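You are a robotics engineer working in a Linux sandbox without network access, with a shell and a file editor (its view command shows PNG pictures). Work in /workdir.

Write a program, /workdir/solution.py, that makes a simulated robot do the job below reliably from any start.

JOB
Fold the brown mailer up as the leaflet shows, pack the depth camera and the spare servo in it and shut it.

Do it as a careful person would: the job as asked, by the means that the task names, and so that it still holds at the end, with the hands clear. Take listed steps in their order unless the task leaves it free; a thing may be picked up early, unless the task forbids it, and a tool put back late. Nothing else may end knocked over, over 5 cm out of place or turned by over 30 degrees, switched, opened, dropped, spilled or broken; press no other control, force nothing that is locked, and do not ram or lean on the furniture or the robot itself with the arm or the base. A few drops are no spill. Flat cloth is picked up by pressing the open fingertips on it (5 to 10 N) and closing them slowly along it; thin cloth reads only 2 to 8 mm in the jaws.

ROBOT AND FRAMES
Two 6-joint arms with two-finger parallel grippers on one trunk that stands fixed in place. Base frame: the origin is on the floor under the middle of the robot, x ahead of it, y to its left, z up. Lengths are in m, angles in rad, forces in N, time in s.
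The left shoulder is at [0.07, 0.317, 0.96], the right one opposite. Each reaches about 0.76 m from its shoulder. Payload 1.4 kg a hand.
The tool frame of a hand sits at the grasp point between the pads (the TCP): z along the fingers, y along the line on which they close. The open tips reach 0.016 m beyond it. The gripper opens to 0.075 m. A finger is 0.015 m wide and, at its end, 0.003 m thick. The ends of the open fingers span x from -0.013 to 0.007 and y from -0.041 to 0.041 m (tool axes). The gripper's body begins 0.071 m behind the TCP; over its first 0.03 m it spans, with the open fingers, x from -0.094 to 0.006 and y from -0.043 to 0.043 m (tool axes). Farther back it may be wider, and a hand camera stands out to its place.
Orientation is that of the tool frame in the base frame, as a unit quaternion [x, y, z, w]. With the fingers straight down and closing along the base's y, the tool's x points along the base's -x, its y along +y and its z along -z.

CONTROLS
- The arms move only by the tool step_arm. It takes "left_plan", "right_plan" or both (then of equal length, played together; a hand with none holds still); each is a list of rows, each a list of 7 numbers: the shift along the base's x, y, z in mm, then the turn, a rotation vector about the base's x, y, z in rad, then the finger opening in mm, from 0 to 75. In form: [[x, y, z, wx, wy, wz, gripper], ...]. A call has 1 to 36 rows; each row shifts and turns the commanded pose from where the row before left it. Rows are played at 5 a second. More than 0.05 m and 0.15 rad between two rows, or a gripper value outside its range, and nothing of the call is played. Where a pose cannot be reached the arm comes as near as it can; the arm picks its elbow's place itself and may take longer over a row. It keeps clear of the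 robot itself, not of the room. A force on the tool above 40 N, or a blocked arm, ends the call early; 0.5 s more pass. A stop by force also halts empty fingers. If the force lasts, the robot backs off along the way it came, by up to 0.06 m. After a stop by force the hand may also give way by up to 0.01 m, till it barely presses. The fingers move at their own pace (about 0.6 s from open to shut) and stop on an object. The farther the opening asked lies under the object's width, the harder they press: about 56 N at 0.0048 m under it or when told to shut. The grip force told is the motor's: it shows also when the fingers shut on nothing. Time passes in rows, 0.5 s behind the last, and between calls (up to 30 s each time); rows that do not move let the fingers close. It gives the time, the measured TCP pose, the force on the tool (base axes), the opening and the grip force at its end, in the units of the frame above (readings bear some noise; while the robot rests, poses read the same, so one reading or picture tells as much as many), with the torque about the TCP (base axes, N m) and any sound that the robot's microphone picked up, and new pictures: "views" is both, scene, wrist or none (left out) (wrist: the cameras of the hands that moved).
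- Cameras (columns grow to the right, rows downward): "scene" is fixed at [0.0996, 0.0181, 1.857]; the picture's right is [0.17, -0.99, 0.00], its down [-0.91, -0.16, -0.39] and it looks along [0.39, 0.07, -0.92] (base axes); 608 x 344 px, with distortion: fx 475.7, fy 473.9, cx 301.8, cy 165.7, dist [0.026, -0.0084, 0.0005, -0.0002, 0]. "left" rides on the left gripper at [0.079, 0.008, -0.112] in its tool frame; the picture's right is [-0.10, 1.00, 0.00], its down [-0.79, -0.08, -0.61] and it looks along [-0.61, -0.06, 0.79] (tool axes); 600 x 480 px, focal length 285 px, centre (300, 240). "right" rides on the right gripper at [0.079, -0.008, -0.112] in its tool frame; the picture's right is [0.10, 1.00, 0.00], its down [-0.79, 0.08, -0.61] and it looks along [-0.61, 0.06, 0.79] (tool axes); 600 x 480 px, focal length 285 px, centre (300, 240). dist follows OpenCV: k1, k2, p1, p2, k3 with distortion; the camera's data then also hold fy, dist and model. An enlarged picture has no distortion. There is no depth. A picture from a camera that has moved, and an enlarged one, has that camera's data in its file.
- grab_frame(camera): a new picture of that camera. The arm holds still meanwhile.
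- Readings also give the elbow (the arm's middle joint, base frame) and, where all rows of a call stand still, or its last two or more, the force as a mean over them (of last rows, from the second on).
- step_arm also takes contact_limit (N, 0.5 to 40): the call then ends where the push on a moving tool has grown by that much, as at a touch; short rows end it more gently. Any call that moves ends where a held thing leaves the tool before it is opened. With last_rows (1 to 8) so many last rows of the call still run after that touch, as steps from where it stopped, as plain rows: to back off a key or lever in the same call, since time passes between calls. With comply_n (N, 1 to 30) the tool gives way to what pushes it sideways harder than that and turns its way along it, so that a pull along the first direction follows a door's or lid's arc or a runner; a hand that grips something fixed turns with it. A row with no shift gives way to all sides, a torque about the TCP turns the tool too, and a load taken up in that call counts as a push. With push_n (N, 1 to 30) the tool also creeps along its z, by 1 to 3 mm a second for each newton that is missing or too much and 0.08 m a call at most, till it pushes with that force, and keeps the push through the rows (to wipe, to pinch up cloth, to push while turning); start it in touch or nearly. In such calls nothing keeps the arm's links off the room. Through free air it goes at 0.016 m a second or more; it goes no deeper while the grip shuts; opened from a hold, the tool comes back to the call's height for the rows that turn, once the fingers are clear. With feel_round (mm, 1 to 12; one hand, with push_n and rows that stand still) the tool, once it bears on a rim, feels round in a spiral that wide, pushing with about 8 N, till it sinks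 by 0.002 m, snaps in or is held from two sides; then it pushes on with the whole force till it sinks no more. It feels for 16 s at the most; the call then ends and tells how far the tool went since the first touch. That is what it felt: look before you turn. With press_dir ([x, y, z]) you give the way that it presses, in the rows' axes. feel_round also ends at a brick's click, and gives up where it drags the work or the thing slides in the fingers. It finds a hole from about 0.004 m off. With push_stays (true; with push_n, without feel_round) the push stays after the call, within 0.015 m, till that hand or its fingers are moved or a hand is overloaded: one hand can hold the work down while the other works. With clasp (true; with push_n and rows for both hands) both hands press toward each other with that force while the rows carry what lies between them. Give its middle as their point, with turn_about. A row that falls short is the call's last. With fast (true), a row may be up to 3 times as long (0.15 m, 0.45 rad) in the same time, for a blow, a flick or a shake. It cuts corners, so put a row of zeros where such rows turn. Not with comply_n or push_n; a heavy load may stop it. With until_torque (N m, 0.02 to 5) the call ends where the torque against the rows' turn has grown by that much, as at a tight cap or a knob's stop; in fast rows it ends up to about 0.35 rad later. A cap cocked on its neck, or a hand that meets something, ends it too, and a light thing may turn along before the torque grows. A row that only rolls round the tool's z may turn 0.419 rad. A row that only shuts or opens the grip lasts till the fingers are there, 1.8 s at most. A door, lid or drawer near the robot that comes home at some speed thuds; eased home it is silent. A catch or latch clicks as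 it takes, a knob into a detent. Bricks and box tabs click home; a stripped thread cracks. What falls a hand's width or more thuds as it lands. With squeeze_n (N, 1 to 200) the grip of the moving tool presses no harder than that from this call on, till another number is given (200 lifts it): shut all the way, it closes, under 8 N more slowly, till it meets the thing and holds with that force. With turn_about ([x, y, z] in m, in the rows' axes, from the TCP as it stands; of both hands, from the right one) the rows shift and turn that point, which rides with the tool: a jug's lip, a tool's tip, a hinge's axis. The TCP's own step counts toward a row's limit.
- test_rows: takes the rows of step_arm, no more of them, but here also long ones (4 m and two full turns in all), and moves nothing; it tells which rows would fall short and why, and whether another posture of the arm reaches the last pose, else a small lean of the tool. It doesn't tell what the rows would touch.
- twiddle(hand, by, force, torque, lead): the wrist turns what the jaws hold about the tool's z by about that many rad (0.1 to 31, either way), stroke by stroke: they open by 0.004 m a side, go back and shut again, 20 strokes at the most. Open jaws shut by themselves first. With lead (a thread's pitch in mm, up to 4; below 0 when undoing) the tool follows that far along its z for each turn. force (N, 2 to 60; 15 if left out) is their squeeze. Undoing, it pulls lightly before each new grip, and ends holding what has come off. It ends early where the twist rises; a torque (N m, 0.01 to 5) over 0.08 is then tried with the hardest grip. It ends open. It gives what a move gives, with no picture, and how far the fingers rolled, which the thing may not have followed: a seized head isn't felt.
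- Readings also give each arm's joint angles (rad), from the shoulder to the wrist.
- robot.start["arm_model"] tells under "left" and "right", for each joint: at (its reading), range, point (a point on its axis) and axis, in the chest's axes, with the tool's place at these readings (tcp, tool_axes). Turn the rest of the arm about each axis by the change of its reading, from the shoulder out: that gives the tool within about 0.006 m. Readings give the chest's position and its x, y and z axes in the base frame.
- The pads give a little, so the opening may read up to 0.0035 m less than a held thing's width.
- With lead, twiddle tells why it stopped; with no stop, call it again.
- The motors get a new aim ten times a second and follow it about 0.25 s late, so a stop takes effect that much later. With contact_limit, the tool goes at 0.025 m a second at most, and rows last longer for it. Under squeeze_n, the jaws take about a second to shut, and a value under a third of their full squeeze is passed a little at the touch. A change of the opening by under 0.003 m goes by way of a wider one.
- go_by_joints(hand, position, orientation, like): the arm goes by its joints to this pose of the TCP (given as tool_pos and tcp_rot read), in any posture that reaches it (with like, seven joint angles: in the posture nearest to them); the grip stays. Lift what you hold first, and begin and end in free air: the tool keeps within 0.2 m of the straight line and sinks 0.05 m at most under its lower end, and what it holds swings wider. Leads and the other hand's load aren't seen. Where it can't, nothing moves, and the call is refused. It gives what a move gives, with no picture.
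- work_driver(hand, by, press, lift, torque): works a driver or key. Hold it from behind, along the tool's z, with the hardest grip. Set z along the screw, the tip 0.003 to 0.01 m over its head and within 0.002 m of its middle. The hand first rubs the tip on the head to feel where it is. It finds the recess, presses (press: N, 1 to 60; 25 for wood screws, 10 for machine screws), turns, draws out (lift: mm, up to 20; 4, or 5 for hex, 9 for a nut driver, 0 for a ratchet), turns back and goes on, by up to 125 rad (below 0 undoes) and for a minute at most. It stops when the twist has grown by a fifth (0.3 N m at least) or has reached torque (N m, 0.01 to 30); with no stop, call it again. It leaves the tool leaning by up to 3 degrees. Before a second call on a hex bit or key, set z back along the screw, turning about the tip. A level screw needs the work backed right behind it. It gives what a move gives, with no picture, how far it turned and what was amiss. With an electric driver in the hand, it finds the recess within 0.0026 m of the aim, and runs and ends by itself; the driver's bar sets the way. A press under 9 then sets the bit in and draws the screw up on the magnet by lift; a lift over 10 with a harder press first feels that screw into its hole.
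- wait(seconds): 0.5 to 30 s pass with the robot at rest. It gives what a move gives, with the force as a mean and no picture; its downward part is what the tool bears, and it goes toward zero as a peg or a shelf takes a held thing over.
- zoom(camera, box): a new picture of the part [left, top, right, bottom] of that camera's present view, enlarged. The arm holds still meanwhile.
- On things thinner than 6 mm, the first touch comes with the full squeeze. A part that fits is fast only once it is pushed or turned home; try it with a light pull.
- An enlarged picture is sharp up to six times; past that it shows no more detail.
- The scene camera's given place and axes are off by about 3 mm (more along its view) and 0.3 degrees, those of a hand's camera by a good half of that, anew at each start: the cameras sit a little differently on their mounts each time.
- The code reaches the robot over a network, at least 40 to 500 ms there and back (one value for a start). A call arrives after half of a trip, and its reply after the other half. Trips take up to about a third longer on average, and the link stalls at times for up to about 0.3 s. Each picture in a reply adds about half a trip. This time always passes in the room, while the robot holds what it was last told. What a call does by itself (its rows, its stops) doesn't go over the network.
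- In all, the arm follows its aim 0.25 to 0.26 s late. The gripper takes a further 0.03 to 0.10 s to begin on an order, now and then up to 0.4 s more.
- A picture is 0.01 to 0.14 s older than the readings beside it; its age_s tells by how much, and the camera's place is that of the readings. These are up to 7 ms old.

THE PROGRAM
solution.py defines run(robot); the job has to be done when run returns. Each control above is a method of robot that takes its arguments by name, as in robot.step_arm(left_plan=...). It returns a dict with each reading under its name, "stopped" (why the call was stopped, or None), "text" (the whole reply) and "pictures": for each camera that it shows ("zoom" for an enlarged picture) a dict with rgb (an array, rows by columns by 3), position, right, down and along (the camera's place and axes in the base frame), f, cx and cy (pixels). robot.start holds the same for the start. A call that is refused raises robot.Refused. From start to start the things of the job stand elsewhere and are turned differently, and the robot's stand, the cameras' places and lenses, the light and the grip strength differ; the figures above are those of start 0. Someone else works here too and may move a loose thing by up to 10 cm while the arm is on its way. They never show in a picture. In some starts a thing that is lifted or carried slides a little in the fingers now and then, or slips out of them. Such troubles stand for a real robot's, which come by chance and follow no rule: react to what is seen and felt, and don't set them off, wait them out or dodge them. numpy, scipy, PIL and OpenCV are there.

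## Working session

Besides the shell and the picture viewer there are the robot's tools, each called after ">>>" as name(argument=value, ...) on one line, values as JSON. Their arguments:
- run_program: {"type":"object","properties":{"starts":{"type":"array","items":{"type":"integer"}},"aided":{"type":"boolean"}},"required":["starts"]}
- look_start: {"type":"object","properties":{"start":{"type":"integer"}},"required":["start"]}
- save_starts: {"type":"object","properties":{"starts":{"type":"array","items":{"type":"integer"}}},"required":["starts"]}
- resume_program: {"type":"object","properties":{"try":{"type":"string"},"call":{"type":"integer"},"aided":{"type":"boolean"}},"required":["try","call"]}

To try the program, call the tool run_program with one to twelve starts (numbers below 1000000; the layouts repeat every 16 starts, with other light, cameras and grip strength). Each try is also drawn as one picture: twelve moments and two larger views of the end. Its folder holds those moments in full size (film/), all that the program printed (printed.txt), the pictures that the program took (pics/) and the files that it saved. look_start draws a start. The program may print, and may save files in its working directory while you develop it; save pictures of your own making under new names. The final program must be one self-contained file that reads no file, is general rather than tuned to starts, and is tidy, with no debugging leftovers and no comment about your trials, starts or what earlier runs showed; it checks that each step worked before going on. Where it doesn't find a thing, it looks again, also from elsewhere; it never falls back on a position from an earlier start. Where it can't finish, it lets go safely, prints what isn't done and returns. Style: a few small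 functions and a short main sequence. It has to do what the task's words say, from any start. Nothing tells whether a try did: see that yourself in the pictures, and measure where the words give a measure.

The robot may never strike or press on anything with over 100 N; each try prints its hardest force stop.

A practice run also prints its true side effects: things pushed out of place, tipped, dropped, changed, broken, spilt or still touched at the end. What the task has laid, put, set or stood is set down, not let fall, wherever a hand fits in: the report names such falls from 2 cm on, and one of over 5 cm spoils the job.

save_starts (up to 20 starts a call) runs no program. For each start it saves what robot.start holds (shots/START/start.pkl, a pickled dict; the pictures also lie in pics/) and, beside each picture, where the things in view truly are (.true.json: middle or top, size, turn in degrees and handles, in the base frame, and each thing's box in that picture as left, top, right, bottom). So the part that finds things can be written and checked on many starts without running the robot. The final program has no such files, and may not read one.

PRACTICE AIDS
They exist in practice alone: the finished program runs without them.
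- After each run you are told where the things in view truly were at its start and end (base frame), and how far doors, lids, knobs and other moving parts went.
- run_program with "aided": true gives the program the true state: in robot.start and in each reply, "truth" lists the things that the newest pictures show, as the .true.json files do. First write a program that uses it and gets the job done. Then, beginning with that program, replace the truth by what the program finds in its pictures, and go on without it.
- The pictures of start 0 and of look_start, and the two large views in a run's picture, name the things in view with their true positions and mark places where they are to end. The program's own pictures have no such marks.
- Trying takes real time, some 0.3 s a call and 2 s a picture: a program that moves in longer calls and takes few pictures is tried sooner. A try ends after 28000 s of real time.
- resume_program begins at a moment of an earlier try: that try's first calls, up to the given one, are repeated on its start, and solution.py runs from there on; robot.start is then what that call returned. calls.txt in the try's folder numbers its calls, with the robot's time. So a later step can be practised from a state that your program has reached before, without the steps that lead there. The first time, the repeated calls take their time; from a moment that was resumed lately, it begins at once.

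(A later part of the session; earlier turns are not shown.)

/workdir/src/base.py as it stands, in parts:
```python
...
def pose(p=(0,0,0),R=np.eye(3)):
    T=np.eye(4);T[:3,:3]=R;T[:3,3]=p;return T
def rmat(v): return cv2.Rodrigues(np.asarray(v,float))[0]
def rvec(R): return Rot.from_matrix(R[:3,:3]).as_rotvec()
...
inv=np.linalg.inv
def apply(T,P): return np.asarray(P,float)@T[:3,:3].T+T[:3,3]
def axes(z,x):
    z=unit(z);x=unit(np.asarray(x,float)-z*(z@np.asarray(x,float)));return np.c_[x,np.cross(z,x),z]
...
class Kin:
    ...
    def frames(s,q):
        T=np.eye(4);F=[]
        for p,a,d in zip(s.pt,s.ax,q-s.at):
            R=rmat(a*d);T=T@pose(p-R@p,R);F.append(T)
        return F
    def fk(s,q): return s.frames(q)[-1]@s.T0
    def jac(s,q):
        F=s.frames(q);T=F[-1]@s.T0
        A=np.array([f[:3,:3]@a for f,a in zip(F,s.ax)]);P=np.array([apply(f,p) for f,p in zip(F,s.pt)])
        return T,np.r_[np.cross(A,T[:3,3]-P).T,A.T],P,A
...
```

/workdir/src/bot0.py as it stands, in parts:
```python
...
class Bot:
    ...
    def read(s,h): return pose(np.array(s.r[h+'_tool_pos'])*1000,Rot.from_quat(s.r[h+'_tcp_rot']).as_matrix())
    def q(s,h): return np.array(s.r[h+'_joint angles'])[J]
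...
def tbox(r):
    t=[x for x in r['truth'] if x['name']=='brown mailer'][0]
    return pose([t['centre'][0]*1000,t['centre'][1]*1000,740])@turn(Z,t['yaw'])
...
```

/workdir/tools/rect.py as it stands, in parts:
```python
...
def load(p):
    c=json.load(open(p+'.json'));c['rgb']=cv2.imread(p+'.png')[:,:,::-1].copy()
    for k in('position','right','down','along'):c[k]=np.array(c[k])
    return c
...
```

```bash
cd /workdir; cat > tools/calib.py <<'EOF'
exec(open('src/base.py').read());exec(open('src/bot0.py').read())
import sys
from scipy.ndimage import map_coordinates,gaussian_filter1d
HALF=[(0,-101),(6,-103),(10.5,-111.8),(80,-111.8),(80,-110),(102,-108.5),(126.5,-94),(126.5,-58.5),(122.5,-54.5),(122.5,-52.7),(144,-52.7),(144,-48.6),(209,-45.3),(209,45.3),(144,48.6),(144,52.7),(122.5,52.7),(122.5,54.5),(126.5,58.5),(126.5,94),(102,108.5),(80,110),(80,116),(87,119),(97,125),(107.5,135),(116,145.5),(123.3,157),(123.3,186.5),(72.5,204.5),(72.5,212),(67.2,212),(67.2,244),(66,251.5),(61.3,258.7),(54,264),(45,266)]
O=np.array(HALF+[(-x,y) for x,y in HALF[:0:-1]])
P=[];N=[]
for a,b in zip(O,np.roll(O,-1,0)):
    L=np.linalg.norm(b-a)
    if L<11:continue
    for t in np.linspace(2.5,L-2.5,int(L/4)):P.append([*(a+(b-a)*t/L),3]);d=(b-a)/L;N.append([d[1],-d[0],0])
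P=np.array(P);N=np.array(N)
def camT(c): return pose(c['position']*1000,axes(c['along'],c['right']))
def pj(c,T,P):
    d=apply(inv(T),P);return d[:,:2]/np.maximum(d[:,2:],1)*c['f']+[c['cx']-0.5,c['cy']-0.5]
def fitcam(c,B,show=None):
    im=cv2.GaussianBlur(c['rgb'].astype('f4'),(0,0),0.7);T0=camT(c);x=np.zeros(6)
    W=apply(B,P);WN=apply(B,P+N)
    mk=lambda x:T0@pose(x[:3],rmat(x[3:]/200))
    for R in(40,25,15,8,5,5):
        u=pj(c,mk(x),W);t=pj(c,mk(x),apply(B,P+np.cross(Z,N)))-u;n=np.c_[t[:,1],-t[:,0]];n/=np.linalg.norm(n,axis=1)[:,None]+1e-9
        n*=np.sign(((pj(c,mk(x),WN)-u)*n).sum(1))[:,None]
        s=np.arange(-R-8,R+8.1,0.5);q=(u[:,None]+n[:,None]*s[:,None]).astype('f4')
        v=cv2.remap(im,q[...,0],q[...,1],cv2.INTER_LINEAR,borderValue=0)
        ch=(v[...,0]-v[...,2])/(v[...,0]+v[...,2]+20)
        g=-np.gradient(v[...,0],axis=1)
        ok=(np.roll(ch,5,1)>0.08)&(np.roll(ch,-14,1)<-0.08);ok[:,:16]=0;ok[:,-16:]=0
        sc=g*ok;k=sc.argmax(1);good=sc.max(1)>3
        i=np.arange(len(k));k=np.clip(k,1,len(s)-2);a_,b_,c_=g[i,k-1],g[i,k],g[i,k+1]
        d=s[k]+0.5*np.clip(0.5*(a_-c_)/np.minimum(a_-2*b_+c_,-1e-6),-1,1)
        e=u+n*d[:,None]
        if good.sum()<20:return None
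        f=lambda x:np.r_[((pj(c,mk(x),W[good])-e[good])*n[good]).sum(1),x*0.02]
        r=least_squares(f,x,loss='cauchy',f_scale=R/8);x=r.x
    cov=inv(r.jac.T@r.jac)
    if show is not None:
        o=c['rgb'].copy()
        for p,g_ in zip(pj(c,mk(x),W),good):
            if abs(p).max()<2000:cv2.circle(o,tuple(np.round(p).astype(int)),1,(0,255,0) if g_ else (255,0,0),-1)
        show.append(o)
    return mk(x),good.sum(),np.median(abs(r.fun[:-6])),np.sqrt(np.diag(cov)).max()
if __name__=='__main__':
  out={}
  for run in sys.argv[1:]:
    rec=pickle.load(open(run+'/rec.pkl','rb'));B=tbox(rec[0]);sh=[]
    for h in('left','right'):
        print(run,h)
        for r in rec[1:]:
            if h not in r['pictures']:continue
            c=r['pictures'][h];f=fitcam(c,B,sh)
            if f is None:continue
            T=pose(np.array(r[h+'_tool_pos'])*1000,Rot.from_quat(r[h+'_tcp_rot']).as_matrix())
            Tt=f[0]@inv(camT(c))@T;E=inv(T)@Tt
            out.setdefault((run,h),[]).append((np.array(r[h+'_joint angles'])[J],T,Tt,f[1:],r[h+'_wrist_force'],r[h+'_moment']))
            if run==sys.argv[1]:print(np.array(r[h+'_joint angles'])[J],'dp',Tt[:3,3]-T[:3,3],'rot tool',np.degrees(rvec(E)),'base',T[:3,:3]@np.degrees(rvec(E)),f[1],np.round(f[2:],2))
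  pickle.dump(out,open('calib.pkl','wb'))
  cv2.imwrite('v/a.png',np.vstack([np.hstack(sh[0:3]),np.hstack(sh[15:18])])[:,:,::-1])
EOF
python3 tools/calib.py runs/013_start11 runs/013_start1 runs/013_start13 runs/013_start5
```

```text
runs/013_start11 left
[ 0.4  0.6  1.6  0.8  1.3 -1.2] dp [-0.9  3.2  2.2] rot tool [ 2.1  3.  -2.5] base [3.1 2.7 1.7] 205 [0.2 0.4]
[ 0.4  0.6  1.7  0.8  1.5 -0.3] dp [2.2 4.2 1.9] rot tool [-0.7  3.7 -2. ] base [2.9 2.5 1.9] 198 [0.2 0.6]
[ 0.7  0.1  2.4  0.1  1.7 -1. ] dp [ 2.3  8.1 -4.8] rot tool [ 2.   3.5 -1.1] base [2.9 2.1 2.3] 226 [0.1 0.5]
[ 0.3  0.3  1.9  0.7  0.8 -1.2] dp [-0.3  3.6 -2. ] rot tool [ 1.6  2.9 -3.8] base [3.2 3.6 1.5] 162 [0.1 0.8]
[ 0.5  0.4  1.7  1.   1.4 -1.3] dp [1.1 6.  1.7] rot tool [ 2.4  2.8 -2.2] base [3.3 2.  1.9] 211 [0.1 0.7]
[0.2 0.4 1.9 0.2 1.2 0.5] dp [ 0.4  0.5 -5.5] rot tool [-3.1  2.  -2.7] base [1.3 3.9 2.1] 166 [0.1 1. ]
[0.4 0.7 1.4 0.8 1.6 0.3] dp [1.4 3.5 0.4] rot tool [-2.8  2.5 -1.6] base [2.6 2.5 2. ] 130 [0.1 1.2]
[0.2 0.6 1.5 0.7 1.3 0.4] dp [ 0.5  1.6 -3.9] rot tool [-3.1  2.2 -2.5] base [2.  3.5 2. ] 170 [0.1 1. ]
[ 0.4  0.5  1.8  0.3  1.2 -0.4] dp [-0.6  4.8 -3.9] rot tool [-0.6  4.  -2.9] base [2.6 3.5 2.4] 202 [0.1 0.7]
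[ 0.6  0.4  2.   0.5  1.5 -0.5] dp [ 2.2  6.7 -0.7] rot tool [ 0.1  4.  -1.9] base [3.1 2.3 2.1] 213 [0.2 0.5]
[0.3 0.8 1.4 0.8 1.4 0.5] dp [2.2 3.5 0.4] rot tool [-3.   1.9 -1.9] base [2.5 2.7 1.7] 148 [0.2 0.6]
[ 0.4  0.4  2.   0.5  1.4 -1.9] dp [-3.   5.5 -4.6] rot tool [ 4.   0.8 -1.9] base [2.9 2.8 2. ] 258 [0.2 0.4]
[ 0.2  0.5  2.2 -0.2  0.9  0. ] dp [ 2.3  0.8 -3.5] rot tool [-1.8  2.8 -3.5] base [1.6 4.1 2. ] 230 [0.1 0.3]
[ 0.4  0.5  1.9  0.4  1.4 -0.5] dp [0.2 4.1 0.5] rot tool [ 0.2  3.7 -2.3] base [2.6 2.9 2. ] 221 [0.1 0.4]
runs/013_start11 right
[0.3 0.4 2.  0.1 1.5 0.1] dp [ 3.4  1.9 -6.4] rot tool [ 1.7  2.6 -1.3] base [-2.7  1.8  0.2] 154 [0.1 1. ]
[0.2 0.2 2.2 0.4 1.4 1.2] dp [  4.3  -2.8 -10.1] rot tool [ 3.  -0.5 -0.9] base [-2.5  1.8  0.7] 202 [0.1 0.7]
[0.3 0.5 1.6 0.7 1.2 0. ] dp [ 3.2  1.1 -5. ] rot tool [ 2.3  2.5 -0.2] base [-2.9  1.7  0.3] 218 [0.1 0.8]
[ 0.3  0.2  2.2  0.4  0.9 -1.8] dp [-1.6  3.1 -7.7] rot tool [-2.9  1.2  0.2] base [-2.8  1.3  0.7] 144 [0.2 1.6]
[0.2 0.4 2.  0.1 1.5 1.3] dp [ 3.3 -0.4 -9.3] rot tool [ 3.  -0.5 -0.9] base [-2.2  2.2  0.4] 120 [0.1 1.1]
[ 0.4  0.6  1.5  0.8  1.5 -0.8] dp [ 0.8  2.  -5.6] rot tool [-0.5  3.  -1.1] base [-2.9  1.3  0.6] 191 [0.1 0.6]
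[ 0.3  0.2  2.2  0.5  1.1 -1.4] dp [-0.8  2.9 -5.4] rot tool [-1.9  2.4 -0.1] base [-2.7  1.3  0.8] 187 [0.1 0.4]
[0.3 0.8 1.3 0.8 1.5 0.7] dp [ 2.4  0.4 -5. ] rot tool [ 3.1  0.9 -1.2] base [-2.6  2.   0.9] 131 [0.1 0.6]
[ 0.3  0.3  1.9  0.6  1.4 -1. ] dp [ 0.2  2.  -6.2] rot tool [-1.1  2.9 -0.6] base [-2.8  1.5  0.5] 214 [0.2 0.6]
[0.1 0.9 1.  1.2 1.1 0. ] dp [ 2.7  4.6 -4.6] rot tool [ 2.2  2.4 -0. ] base [-2.4  1.9  1.1] 194 [0.1 0.7]
[0.3 0.6 1.8 0.7 1.2 0.2] dp [ 4.4 -0.3 -5.4] rot tool [ 2.5  2.1 -0.4] base [-2.5  1.8  1.2] 210 [0.2 0.5]
[ 0.3  0.   2.3  0.4  1.3 -0.9] dp [ 1.1  3.7 -7.4] rot tool [-1.   2.9 -0.6] base [-2.7  1.5  0.4] 226 [0.1 0.6]
[ 0.2  0.6  1.4  0.7  1.  -0.6] dp [ 1.   6.6 -5.4] rot tool [0.2 3.2 0.1] base [-2.6  1.7  0.7] 216 [0.1 0.6]
[ 0.3  0.1  2.3  0.1  1.2 -0.2] dp [ 4.4  1.3 -7.4] rot tool [ 1.3  2.9 -0.3] base [-2.8  1.5  0.1] 241 [0.2 0.6]
runs/013_start1 left
runs/013_start1 right
runs/013_start13 left
runs/013_start13 right
runs/013_start5 left
runs/013_start5 right
```

View /workdir/v/a.png

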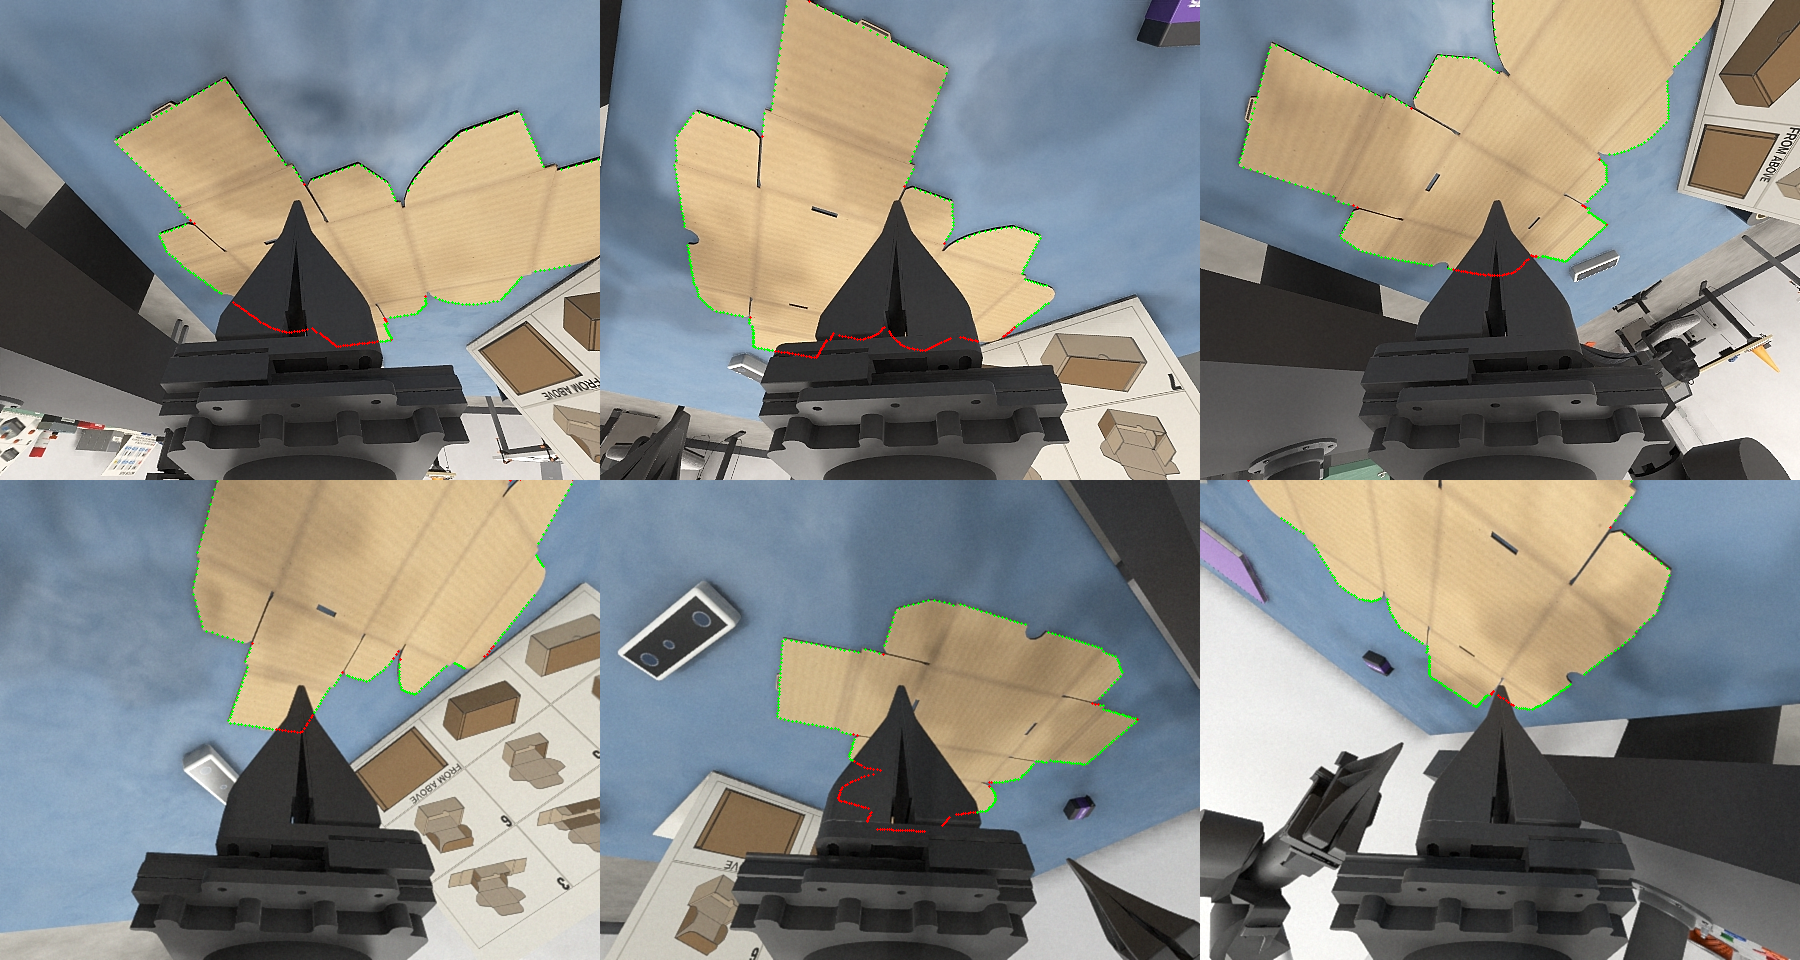

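```bash
cd /workdir; cat > tools/calib2.py <<'EOF'
exec(open('src/base.py').read());exec(open('src/bot0.py').read())
D=pickle.load(open('calib.pkl','rb'))
np.set_printoptions(precision=2)
def grav(k,q):
    T,Jm,P,A=k.jac(q)
    C=[(1,(P[1]+P[2])/2,1.3),(2,(P[2]+P[3])/2,0.9),(3,P[4],0.45),(4,P[5],0.35),(5,apply(T,[-44,0,-90]),0.6)]
    return np.array([sum(m*9.81e-3*np.cross(c-P[i],-Z)@A[i] for j,c,m in C if j>=i) for i in range(6)])
sk=lambda v:np.cross(np.eye(3),v)
for name,use in(('q+cam',[0,1]),('q+cam+base',[0,1,2]),('q+cam+base+sag',[0,1,2,3]),('+gain',[0,1,2,3,4])):
  print(name)
  for (run,h),L in D.items():
    st0=pickle.load(open('shots/%s/start.pkl'%run.split('start')[1],'rb'));k=Kin(st0,h)
    As=[];bs=[];fe=[]
    for q,T,Tt,info,F,M in L:
        if info[2]>1.3 or info[1]>0.3:continue
        C,Jm,_,_=k.jac(q);R=T[:3,:3];S=np.diag([1,1,1,100,100,100]);fe.append(np.linalg.norm(C[:3,3]-T[:3,3]))
        blocks=[Jm/57.3,np.block([[R,0*R],[0*R,R/57.3]]),np.block([[np.eye(3),-sk(T[:3,3]-k.pt[0])/57.3],[0*R,np.eye(3)/57.3]]),Jm*grav(k,q)/57.3,Jm*(q-[0.3,0.5,1.8,0.5,1.4,0])/57.3]
        As.append(S@np.hstack([blocks[u] for u in use]));bs.append(S@np.r_[Tt[:3,3]-T[:3,3],rvec(Tt@inv(T))])
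    pri=np.concatenate([[np.full(6,3.),[3,3,3,.3,.3,.3],[10,10,10,1,1,1],np.full(6,0.5),np.full(6,1.)][u] for u in use])
    A=np.vstack(As);b=np.concatenate(bs);x=np.linalg.solve(A.T@A+np.diag((0.4/pri)**2),A.T@b)
    res=(A@x-b).reshape(-1,6)
    print(run[-7:],h[0],len(As),'rms',np.sqrt((res**2).mean(0)),*(['fk',np.max(fe).round(2)] if len(use)==2 else []),*( [x.round(1)] if len(use)<5 else []))
EOF
python3 tools/calib2.py
```

```text
q+cam
start11 l 14 rms [1.97 1.92 1.75 0.56 0.7  0.36] fk 0.86 [-0.   1.6 -2.7  3.7  1.8  1.8 -0.7 -0.6  0.3  0.3  0.6 -0. ]
start11 r 13 rms [1.52 1.23 1.85 0.5  0.59 0.35] fk 0.92 [ 0.6  1.1 -1.6  2.3  1.8 -0.5 -3.5  1.1  5.3  0.1  0.6 -0. ]
_start1 l 14 rms [0.66 0.97 0.67 0.31 0.34 0.27] fk 0.75 [-0.6  0.2 -0.7  0.6 -1.2  2.1  1.8 -0.2  1.8  0.2  0.4 -0. ]
_start1 r 8 rms [0.75 0.68 0.96 0.34 0.19 0.24] fk 0.86 [ 0.2  0.8 -1.1  1.5  1.9 -0.5 -1.2  0.1  1.8 -0.2  0.1 -0. ]
start13 l 14 rms [0.95 1.01 1.03 0.47 0.36 0.24] fk 0.92 [ 0.7  0.3 -0.9  1.2  1.5  1.2  4.   1.5 -1.2 -0.1  0.3 -0. ]
start13 r 14 rms [1.43 1.41 1.19 0.44 0.66 0.44] fk 0.87 [ 0.7 -1.5  1.9 -2.6 -0.5 -1.4  1.5 -1.  -0.8  0.2 -0.3 -0. ]
_start5 l 14 rms [0.86 0.8  0.77 0.32 0.3  0.29] fk 0.67 [ 0.7  0.2 -0.8  0.9  1.5 -1.9  0.2  1.4  3.4  0.2  0.2  0. ]
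_start5 r 11 rms [0.83 0.69 0.55 0.49 0.3  0.33] fk 0.69 [ 0.7  0.  -0.1  0.6  2.  -0.2  1.4 -0.8  3.6 -0.   0.2  0. ]
q+cam+base
start11 l 14 rms [0.68 0.51 0.61 0.27 0.26 0.19] [ 0.1  0.2  1.3  2.7  1.6  1.8 -2.1  0.6 -2.8 -0.   0.  -0.  15.4 -6.2 -0.6 -0.1 -0.9 -0. ]
start11 r 13 rms [0.53 0.74 0.56 0.19 0.18 0.23] [ 0.8  0.3 -0.2  2.7  1.6 -0.3 -3.8  0.7  1.1  0.2  0.2 -0.  10.2  1.2 -5.6 -0.2 -0.6  0.1]
_start1 l 14 rms [0.45 0.59 0.47 0.23 0.19 0.26] [-0.1  0.2  0.7 -0.1 -1.4  2.4  1.   0.5  0.8 -0.1  0.2 -0.   5.5  2.1  1.7  0.1 -0.4 -0. ]
_start1 r 8 rms [0.58 0.53 0.43 0.21 0.1  0.16] [ 0.1  0.3  0.1  1.4  1.5 -0.4 -1.1 -0.3  0.9  0.   0.  -0.   5.   2.8 -1.  -0.2 -0.5  0.1]
start13 l 14 rms [0.41 0.51 0.48 0.26 0.21 0.23] [ 0.3 -0.3  0.8  0.8  1.3  0.7  3.5  1.3 -3.8 -0.3 -0.  -0.   7.  -4.3  0.1  0.2 -0.1 -0. ]
start13 r 14 rms [0.67 0.66 0.47 0.18 0.22 0.2 ] [  0.2   0.4  -0.4  -2.2  -0.9  -1.6   1.2  -0.5  -1.3   0.    0.   -0.  -10.3  -0.4  -1.4  -0.2  -0.6  -0.1]
_start5 l 14 rms [0.44 0.48 0.3  0.3  0.18 0.27] [ 0.6 -0.2  0.6  0.5  1.1 -1.9 -0.8  1.3  0.3 -0.   0.   0.   6.4 -1.8 -1.   0.2 -0.4 -0.1]
_start5 r 11 rms [0.76 0.46 0.39 0.25 0.16 0.23] [ 0.1  0.7  0.3  0.6  1.7 -0.8  1.2 -0.5  2.1 -0.2  0.  -0.   0.2  5.2 -0.6  0.2 -0.9 -0.2]
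q+cam+base+sag
start11 l 14 rms [0.39 0.48 0.44 0.15 0.18 0.21] [ 0.  -1.   0.6  2.6  1.5  1.8 -2.2  0.2 -2.   0.1 -0.  -0.  16.2 -6.6 -1.4  0.1 -0.8 -0.   0.   0.1  0.2  0.5  0.5  0. ]
start11 r 13 rms [0.48 0.7  0.53 0.17 0.18 0.23] [ 0.9  0.  -0.8  2.5  1.6 -0.2 -3.8  0.6  2.3  0.2  0.2 -0.  10.6  0.7 -4.3 -0.2 -0.5  0.1  0.   0.   0.2  0.1  0.4  0. ]
_start1 l 14 rms [0.35 0.58 0.44 0.18 0.17 0.27] [-0.1 -0.7  0.4 -0.  -1.4  2.4  0.9  0.2  1.6  0.   0.2 -0.   6.   2.1  1.   0.1 -0.2  0.   0.   0.1  0.1  0.3  0.3 -0. ]
_start1 r 8 rms [0.43 0.45 0.2  0.2  0.17 0.19] [ 0.1  0.1 -0.5  1.1  1.6 -0.4 -1.2 -0.3  1.1  0.  -0.  -0.   5.4  2.8 -0.4 -0.2 -0.3  0.1  0.  -0.   0.2  0.3 -0.   0. ]
start13 l 14 rms [0.33 0.49 0.42 0.18 0.16 0.23] [ 0.3 -1.3  0.5  0.9  1.3  0.7  3.3  1.  -2.7 -0.2 -0.1 -0.   7.4 -4.4 -0.7  0.2 -0.  -0.   0.   0.1  0.1  0.4  0.4  0. ]
start13 r 14 rms [0.67 0.63 0.4  0.15 0.2  0.2 ] [  0.2   0.5  -0.8  -2.4  -1.   -1.6   1.1  -0.4  -0.7  -0.   -0.   -0.  -10.   -0.6  -0.8  -0.2  -0.7  -0.1   0.   -0.    0.1   0.2   0.4   0. ]
_start5 l 14 rms [0.36 0.46 0.26 0.21 0.16 0.27] [ 0.6 -1.3  0.7  0.5  1.1 -1.9 -0.9  1.1  1.2  0.   0.   0.   7.3 -2.  -1.3  0.3 -0.2 -0.1  0.   0.1  0.   0.3  0.4  0. ]
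_start5 r 11 rms [0.59 0.35 0.37 0.25 0.19 0.21] [ 0.1 -0.9  0.4  0.6  1.6 -0.8  1.1 -0.4  2.7 -0.2  0.  -0.   2.   5.9 -1.2 -0.2 -0.5 -0.1  0.   0.1  0.1  0.4  0.1  0. ]
+gain
start11 l 14 rms [0.28 0.48 0.43 0.12 0.14 0.19]
start11 r 13 rms [0.24 0.71 0.39 0.15 0.17 0.23]
_start1 l 14 rms [0.21 0.61 0.36 0.16 0.14 0.18]
_start1 r 8 rms [0.28 0.4  0.14 0.17 0.16 0.19]
start13 l 14 rms [0.21 0.48 0.39 0.13 0.13 0.2 ]
start13 r 14 rms [0.44 0.68 0.3  0.12 0.18 0.2 ]
_start5 l 14 rms [0.32 0.46 0.24 0.17 0.12 0.22]
_start5 r 11 rms [0.31 0.42 0.31 0.18 0.13 0.21]
```

```bash
cd /workdir
python3 - <<'EOF'
exec(open('src/base.py').read())
I=[]
for s in (0,1,2,3):
    d=pickle.load(open(f'shots/{s}/start.pkl','rb'))
    I.append(np.hstack([cv2.resize(d['pictures'][h]['rgb'][180:240,200:400],None,fx=4,fy=4,interpolation=cv2.INTER_CUBIC) for h in('left','right')]))
np.set_printoptions(precision=4)
for h in('left','right'):
    L=[]
    for s in range(17):
        d=pickle.load(open(f'shots/{s}/start.pkl','rb'));c=d['pictures'][h];k=Kin(d,h)
        T=pose(np.array(d[h+'_tool_pos'])*1000,k.T0[:3,:3]);M=inv(T)@pose(c['position']*1000,axes(c['along'],c['right']))
        L.append(np.r_[M[:3,3],M[:3,2],M[:3,0],T[:3,3]-k.T0[:3,3]])
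    print(np.mean(L,0),np.std(L,0))
    F=k.frames(np.zeros(6));print(np.array([apply(f,p) for f,p in zip(F,k.pt)]).round(1),np.array([f[:3,:3]@a for f,a in zip(F,k.ax)]).round(2),k.fk(np.zeros(6)).round(2))
cv2.imwrite('v/a.png',np.vstack(I)[:,:,::-1])
EOF
```

```text
[  78.9491    8.0718 -111.8027   -0.6092   -0.0598    0.7907   -0.0978    0.9952   -0.0002    0.1235   -0.1529   -0.0235] [0.7507 0.5571 0.2095 0.001  0.0009 0.0008 0.0009 0.0001 0.001  0.2184 0.1913 0.1352]
[[  59.7  300.   919.2]
 [  79.6  300.   960.1]
 [  79.7  300.  1224.1]
 [  19.7  300.  1469.1]
 [ -19.8  300.  1543.1]
 [  19.7  264.7 1543.1]] [[ 0.  0. -1.]
 [ 0.  1. -0.]
 [ 0.  1.  0.]
 [ 0.  1.  0.]
 [-1.  0. -0.]
 [ 0.  1. -0.]] [[   1.     -0.     -0.     63.66]
 [  -0.      0.     -1.    133.75]
 [   0.      1.      0.   1543.09]
 [   0.      0.      0.      1.  ]]
[  79.1928   -7.6476 -111.8308   -0.6093    0.0595    0.7907    0.0971    0.9953   -0.0001   -0.0529   -0.1118   -0.0529] [0.4359 0.4874 0.1358 0.001  0.0009 0.0008 0.001  0.0001 0.001  0.1242 0.1131 0.146 ]
[[  59.7 -300.   919.2]
 [  79.6 -300.   960.1]
 [  79.6 -300.  1224.1]
 [  19.6 -300.  1469.2]
 [ -19.9 -300.  1543.2]
 [  19.6 -264.7 1543.2]] [[ 0.  0.  1.]
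 [-0.  1.  0.]
 [-0.  1. -0.]
 [-0.  1. -0.]
 [ 1.  0.  0.]
 [-0.  1.  0.]] [[   1.      0.     -0.     63.57]
 [   0.      0.      1.   -133.74]
 [   0.     -1.      0.   1543.15]
 [   0.      0.      0.      1.  ]]
```

View /workdir/v/a.png

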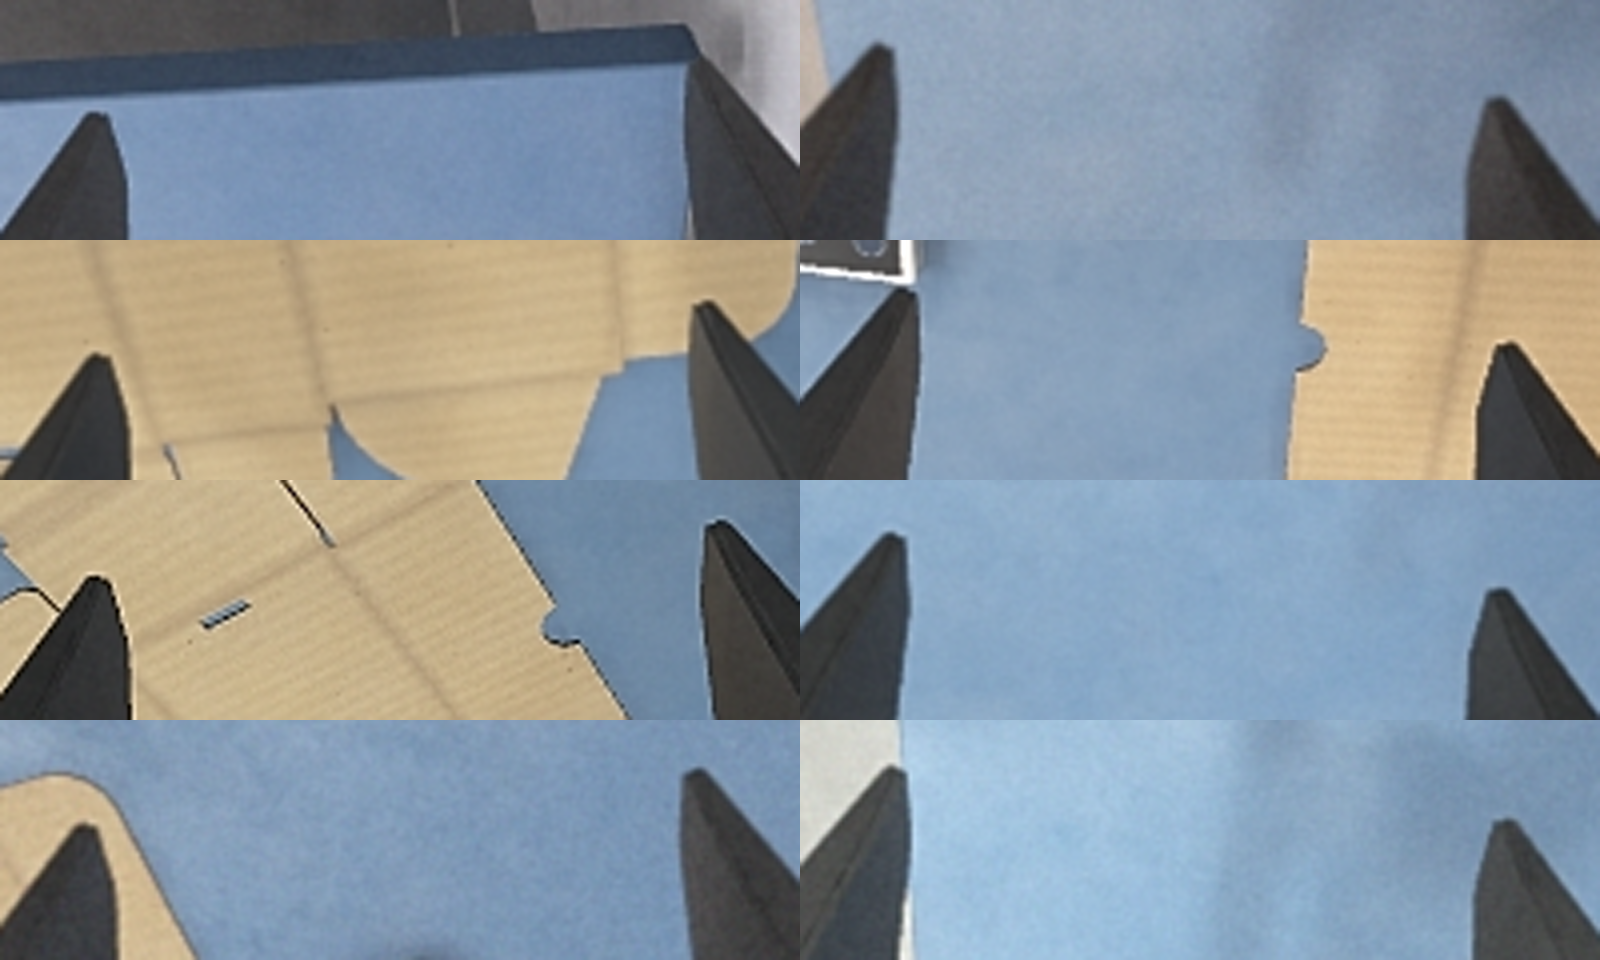

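```bash
cd /workdir && ls && cat src/base.py && cat src/bot0.py
```

```text
calib.pkl
pics
runs
shots
solution.py
src
start0
tools
v
import numpy as np, cv2, pickle
from scipy.spatial.transform import Rotation as Rot
from scipy.optimize import least_squares
np.set_printoptions(precision=1,suppress=True,linewidth=200)
def unit(v):
    v=np.asarray(v,float); return v/np.linalg.norm(v)
def pose(p=(0,0,0),R=np.eye(3)):
    T=np.eye(4);T[:3,:3]=R;T[:3,3]=p;return T
def rmat(v): return cv2.Rodrigues(np.asarray(v,float))[0]
def rvec(R): return Rot.from_matrix(R[:3,:3]).as_rotvec()
def turn(axis,deg,about=(0,0,0)):
    R=rmat(unit(axis)*np.radians(deg));a=np.asarray(about,float);return pose(a-R@a,R)
inv=np.linalg.inv
def apply(T,P): return np.asarray(P,float)@T[:3,:3].T+T[:3,3]
def axes(z,x):
    z=unit(z);x=unit(np.asarray(x,float)-z*(z@np.asarray(x,float)));return np.c_[x,np.cross(z,x),z]
X,Y,Z=np.eye(3)
def blend(A,B,t): return pose(A[:3,3]*(1-t)+B[:3,3]*t,rmat(t*rvec(B[:3,:3]@A[:3,:3].T))@A[:3,:3])
J=[0,1,3,4,5,6]
class Kin:
    def __init__(s,start,h):
        m=start['arm_model'][h];c=np.array(start['chest position'])*1000
        s.at=np.array(m['at'])[J];s.rng=np.array(m['range'])[J]
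        s.pt=np.array(m['point'])[J]*1000+c;s.ax=np.array([unit(a) for a in np.array(m['axis'])[J]])
        A=np.array(m['tool_axes']);s.T0=pose(np.array(m['tcp'])*1000+c,axes(A[2],A[0]))
    def frames(s,q):
        T=np.eye(4);F=[]
        for p,a,d in zip(s.pt,s.ax,q-s.at):
            R=rmat(a*d);T=T@pose(p-R@p,R);F.append(T)
        return F
    def fk(s,q): return s.frames(q)[-1]@s.T0
    def jac(s,q):
        F=s.frames(q);T=F[-1]@s.T0
        A=np.array([f[:3,:3]@a for f,a in zip(F,s.ax)]);P=np.array([apply(f,p) for f,p in zip(F,s.pt)])
        return T,np.r_[np.cross(A,T[:3,3]-P).T,A.T],P,A
    def ik(s,T,q=None,clip=False):
        q=np.array(s.at if q is None else q,float)
        for i in range(60):
            C,Jm,_,_=s.jac(q);e=np.r_[(T[:3,3]-C[:3,3])/200,rvec(T[:3,:3]@C[:3,:3].T)]
            if np.abs(e).max()<1e-4:break
            Jm[:3]/=200
            d=np.linalg.solve(Jm.T@Jm+1e-3*np.eye(6),Jm.T@e);q+=d*min(1,0.4/np.abs(d).max())
            if clip:q=np.clip(q,*s.rng.T)
        return q,np.abs(e).max()
LOG=[]
def log(*a):
    with open('log.txt','a') as f: print(*a,file=f)
class Bot:
    def __init__(s,robot):
        s.robot=robot;s.r=robot.start;s.rec=[]
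        s.cmd={h:s.read(h) for h in('left','right')};s.grip={h:min(75,max(0,s.r[h+'_opening']*1000)) for h in s.cmd}
    def read(s,h): return pose(np.array(s.r[h+'_tool_pos'])*1000,Rot.from_quat(s.r[h+'_tcp_rot']).as_matrix())
    def q(s,h): return np.array(s.r[h+'_joint angles'])[J]
    def move(s,left=None,right=None,step=35,rot=0.14,hold=0,grip=None,**kw):
        ways={h:(w if isinstance(w,list) else [w]) for h,w in(('left',left),('right',right)) if w is not None}
        if grip is not None:
            for h in ways:s.grip[h]=grip
        seq={h:[] for h in ways};last={h:s.cmd[h] for h in ways}
        for i in range(max(map(len,ways.values()))):
            nx={h:w[min(i,len(w)-1)] for h,w in ways.items()}
            n=int(np.ceil(max(max(np.linalg.norm(nx[h][:3,3]-last[h][:3,3])/step,np.linalg.norm(rvec(nx[h]@inv(last[h])))/rot,1e-3) for h in ways)))
            for h in ways:seq[h]+=[blend(last[h],nx[h],(k+1)/n) for k in range(n)]
            last=nx
        for h in ways:seq[h]+=[last[h]]*hold
        N=len(seq[h]);views=kw.pop('views',None)
        for a in range(0,N,36):
            args={}
            for h in ways:
                rows=[]
                for T in seq[h][a:a+36]:
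                    rows.append([*map(float,T[:3,3]-s.cmd[h][:3,3]),*map(float,rvec(T@inv(s.cmd[h]))),float(s.grip[h])]);s.cmd[h]=T
                args[h+'_plan']=rows
            if views and a+36>=N:args['views']=views
            s.r=s.robot.step_arm(**args,**kw);s.rec.append(s.r)
            if s.r['stopped'] or 'out of reach' in s.r['text']:
                log('STOP',s.r['stopped'])
                for h in ways:s.cmd[h]=s.read(h)
                break
        ex=[l for l in s.r['text'].split('\n') if not any(k in l for k in('tool_pos','tcp_rot','force:','moment','opening','joint angles','elbow','chest','time:','joints allow'))]
        if ex:log(len(s.rec),ex)
        return s.r
    def zoom(s,cam,box):
        r=s.robot.zoom(camera=cam,box=[int(b) for b in box]);s.rec.append({**s.r,**r});return r['pictures']['zoom']
    def grab(s,cam):
        r=s.robot.grab_frame(camera=cam);s.rec.append({**s.r,**r});return r['pictures'][cam]
    def save(s): pickle.dump(s.rec,open('rec.pkl','wb'))
def proj(c,P):
    d=np.asarray(P)-c['position']*1000;z=d@c['along']
    return np.stack([d@c['right']/z*c['f']+c['cx'],d@c['down']/z*c.get('fy',c['f'])+c['cy']],-1)
def run(robot):
    b=Bot(robot)
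    try: main(b)
    finally: b.save()
SHORT={'left lid wing':'Lw','right lid wing':'Rw','lid':'lid','tuck flap':'tuck','back wall':'B','front wall':'F','left back ear':'LBe','right back ear':'RBe','left front ear':'LFe','right front ear':'RFe','left outer wall':'Lo','right outer wall':'Ro','left wall top':'Lt','right wall top':'Rt','left inner wall':'Li','right inner wall':'Ri'}
def tbox(r):
    t=[x for x in r['truth'] if x['name']=='brown mailer'][0]
    return pose([t['centre'][0]*1000,t['centre'][1]*1000,740])@turn(Z,t['yaw'])
def tang(r): return {SHORT[x['name'][13:]]:int(x['now']) for x in r.get('truth',[]) if 'now' in x}
def st(b,tag,B,h='right'):
    t=[x for x in b.r.get('truth',[]) if x['name']=='brown mailer']
    log(len(b.rec),tag,'tip',apply(inv(B)@b.read(h),[1,0,16]),'F',np.array(b.r[h+'_wrist_force'])@B[:3,:3],'g',round(b.r[h+'_opening']*1000,1),b.r[h+'_finger_force'],' '.join(f'{k}={v}' for k,v in sorted(tang(b.r).items()) if v),*[(x['centre'],x['yaw'],x['tilt']) for x in t])
def tip(B,p,z,x,at=(1,0,16)):
    return B@pose(p,axes(z,x))@pose(-np.array(at,float))
def sd(a): return np.sin(np.radians(a))
def cd(a): return np.cos(np.radians(a))
```

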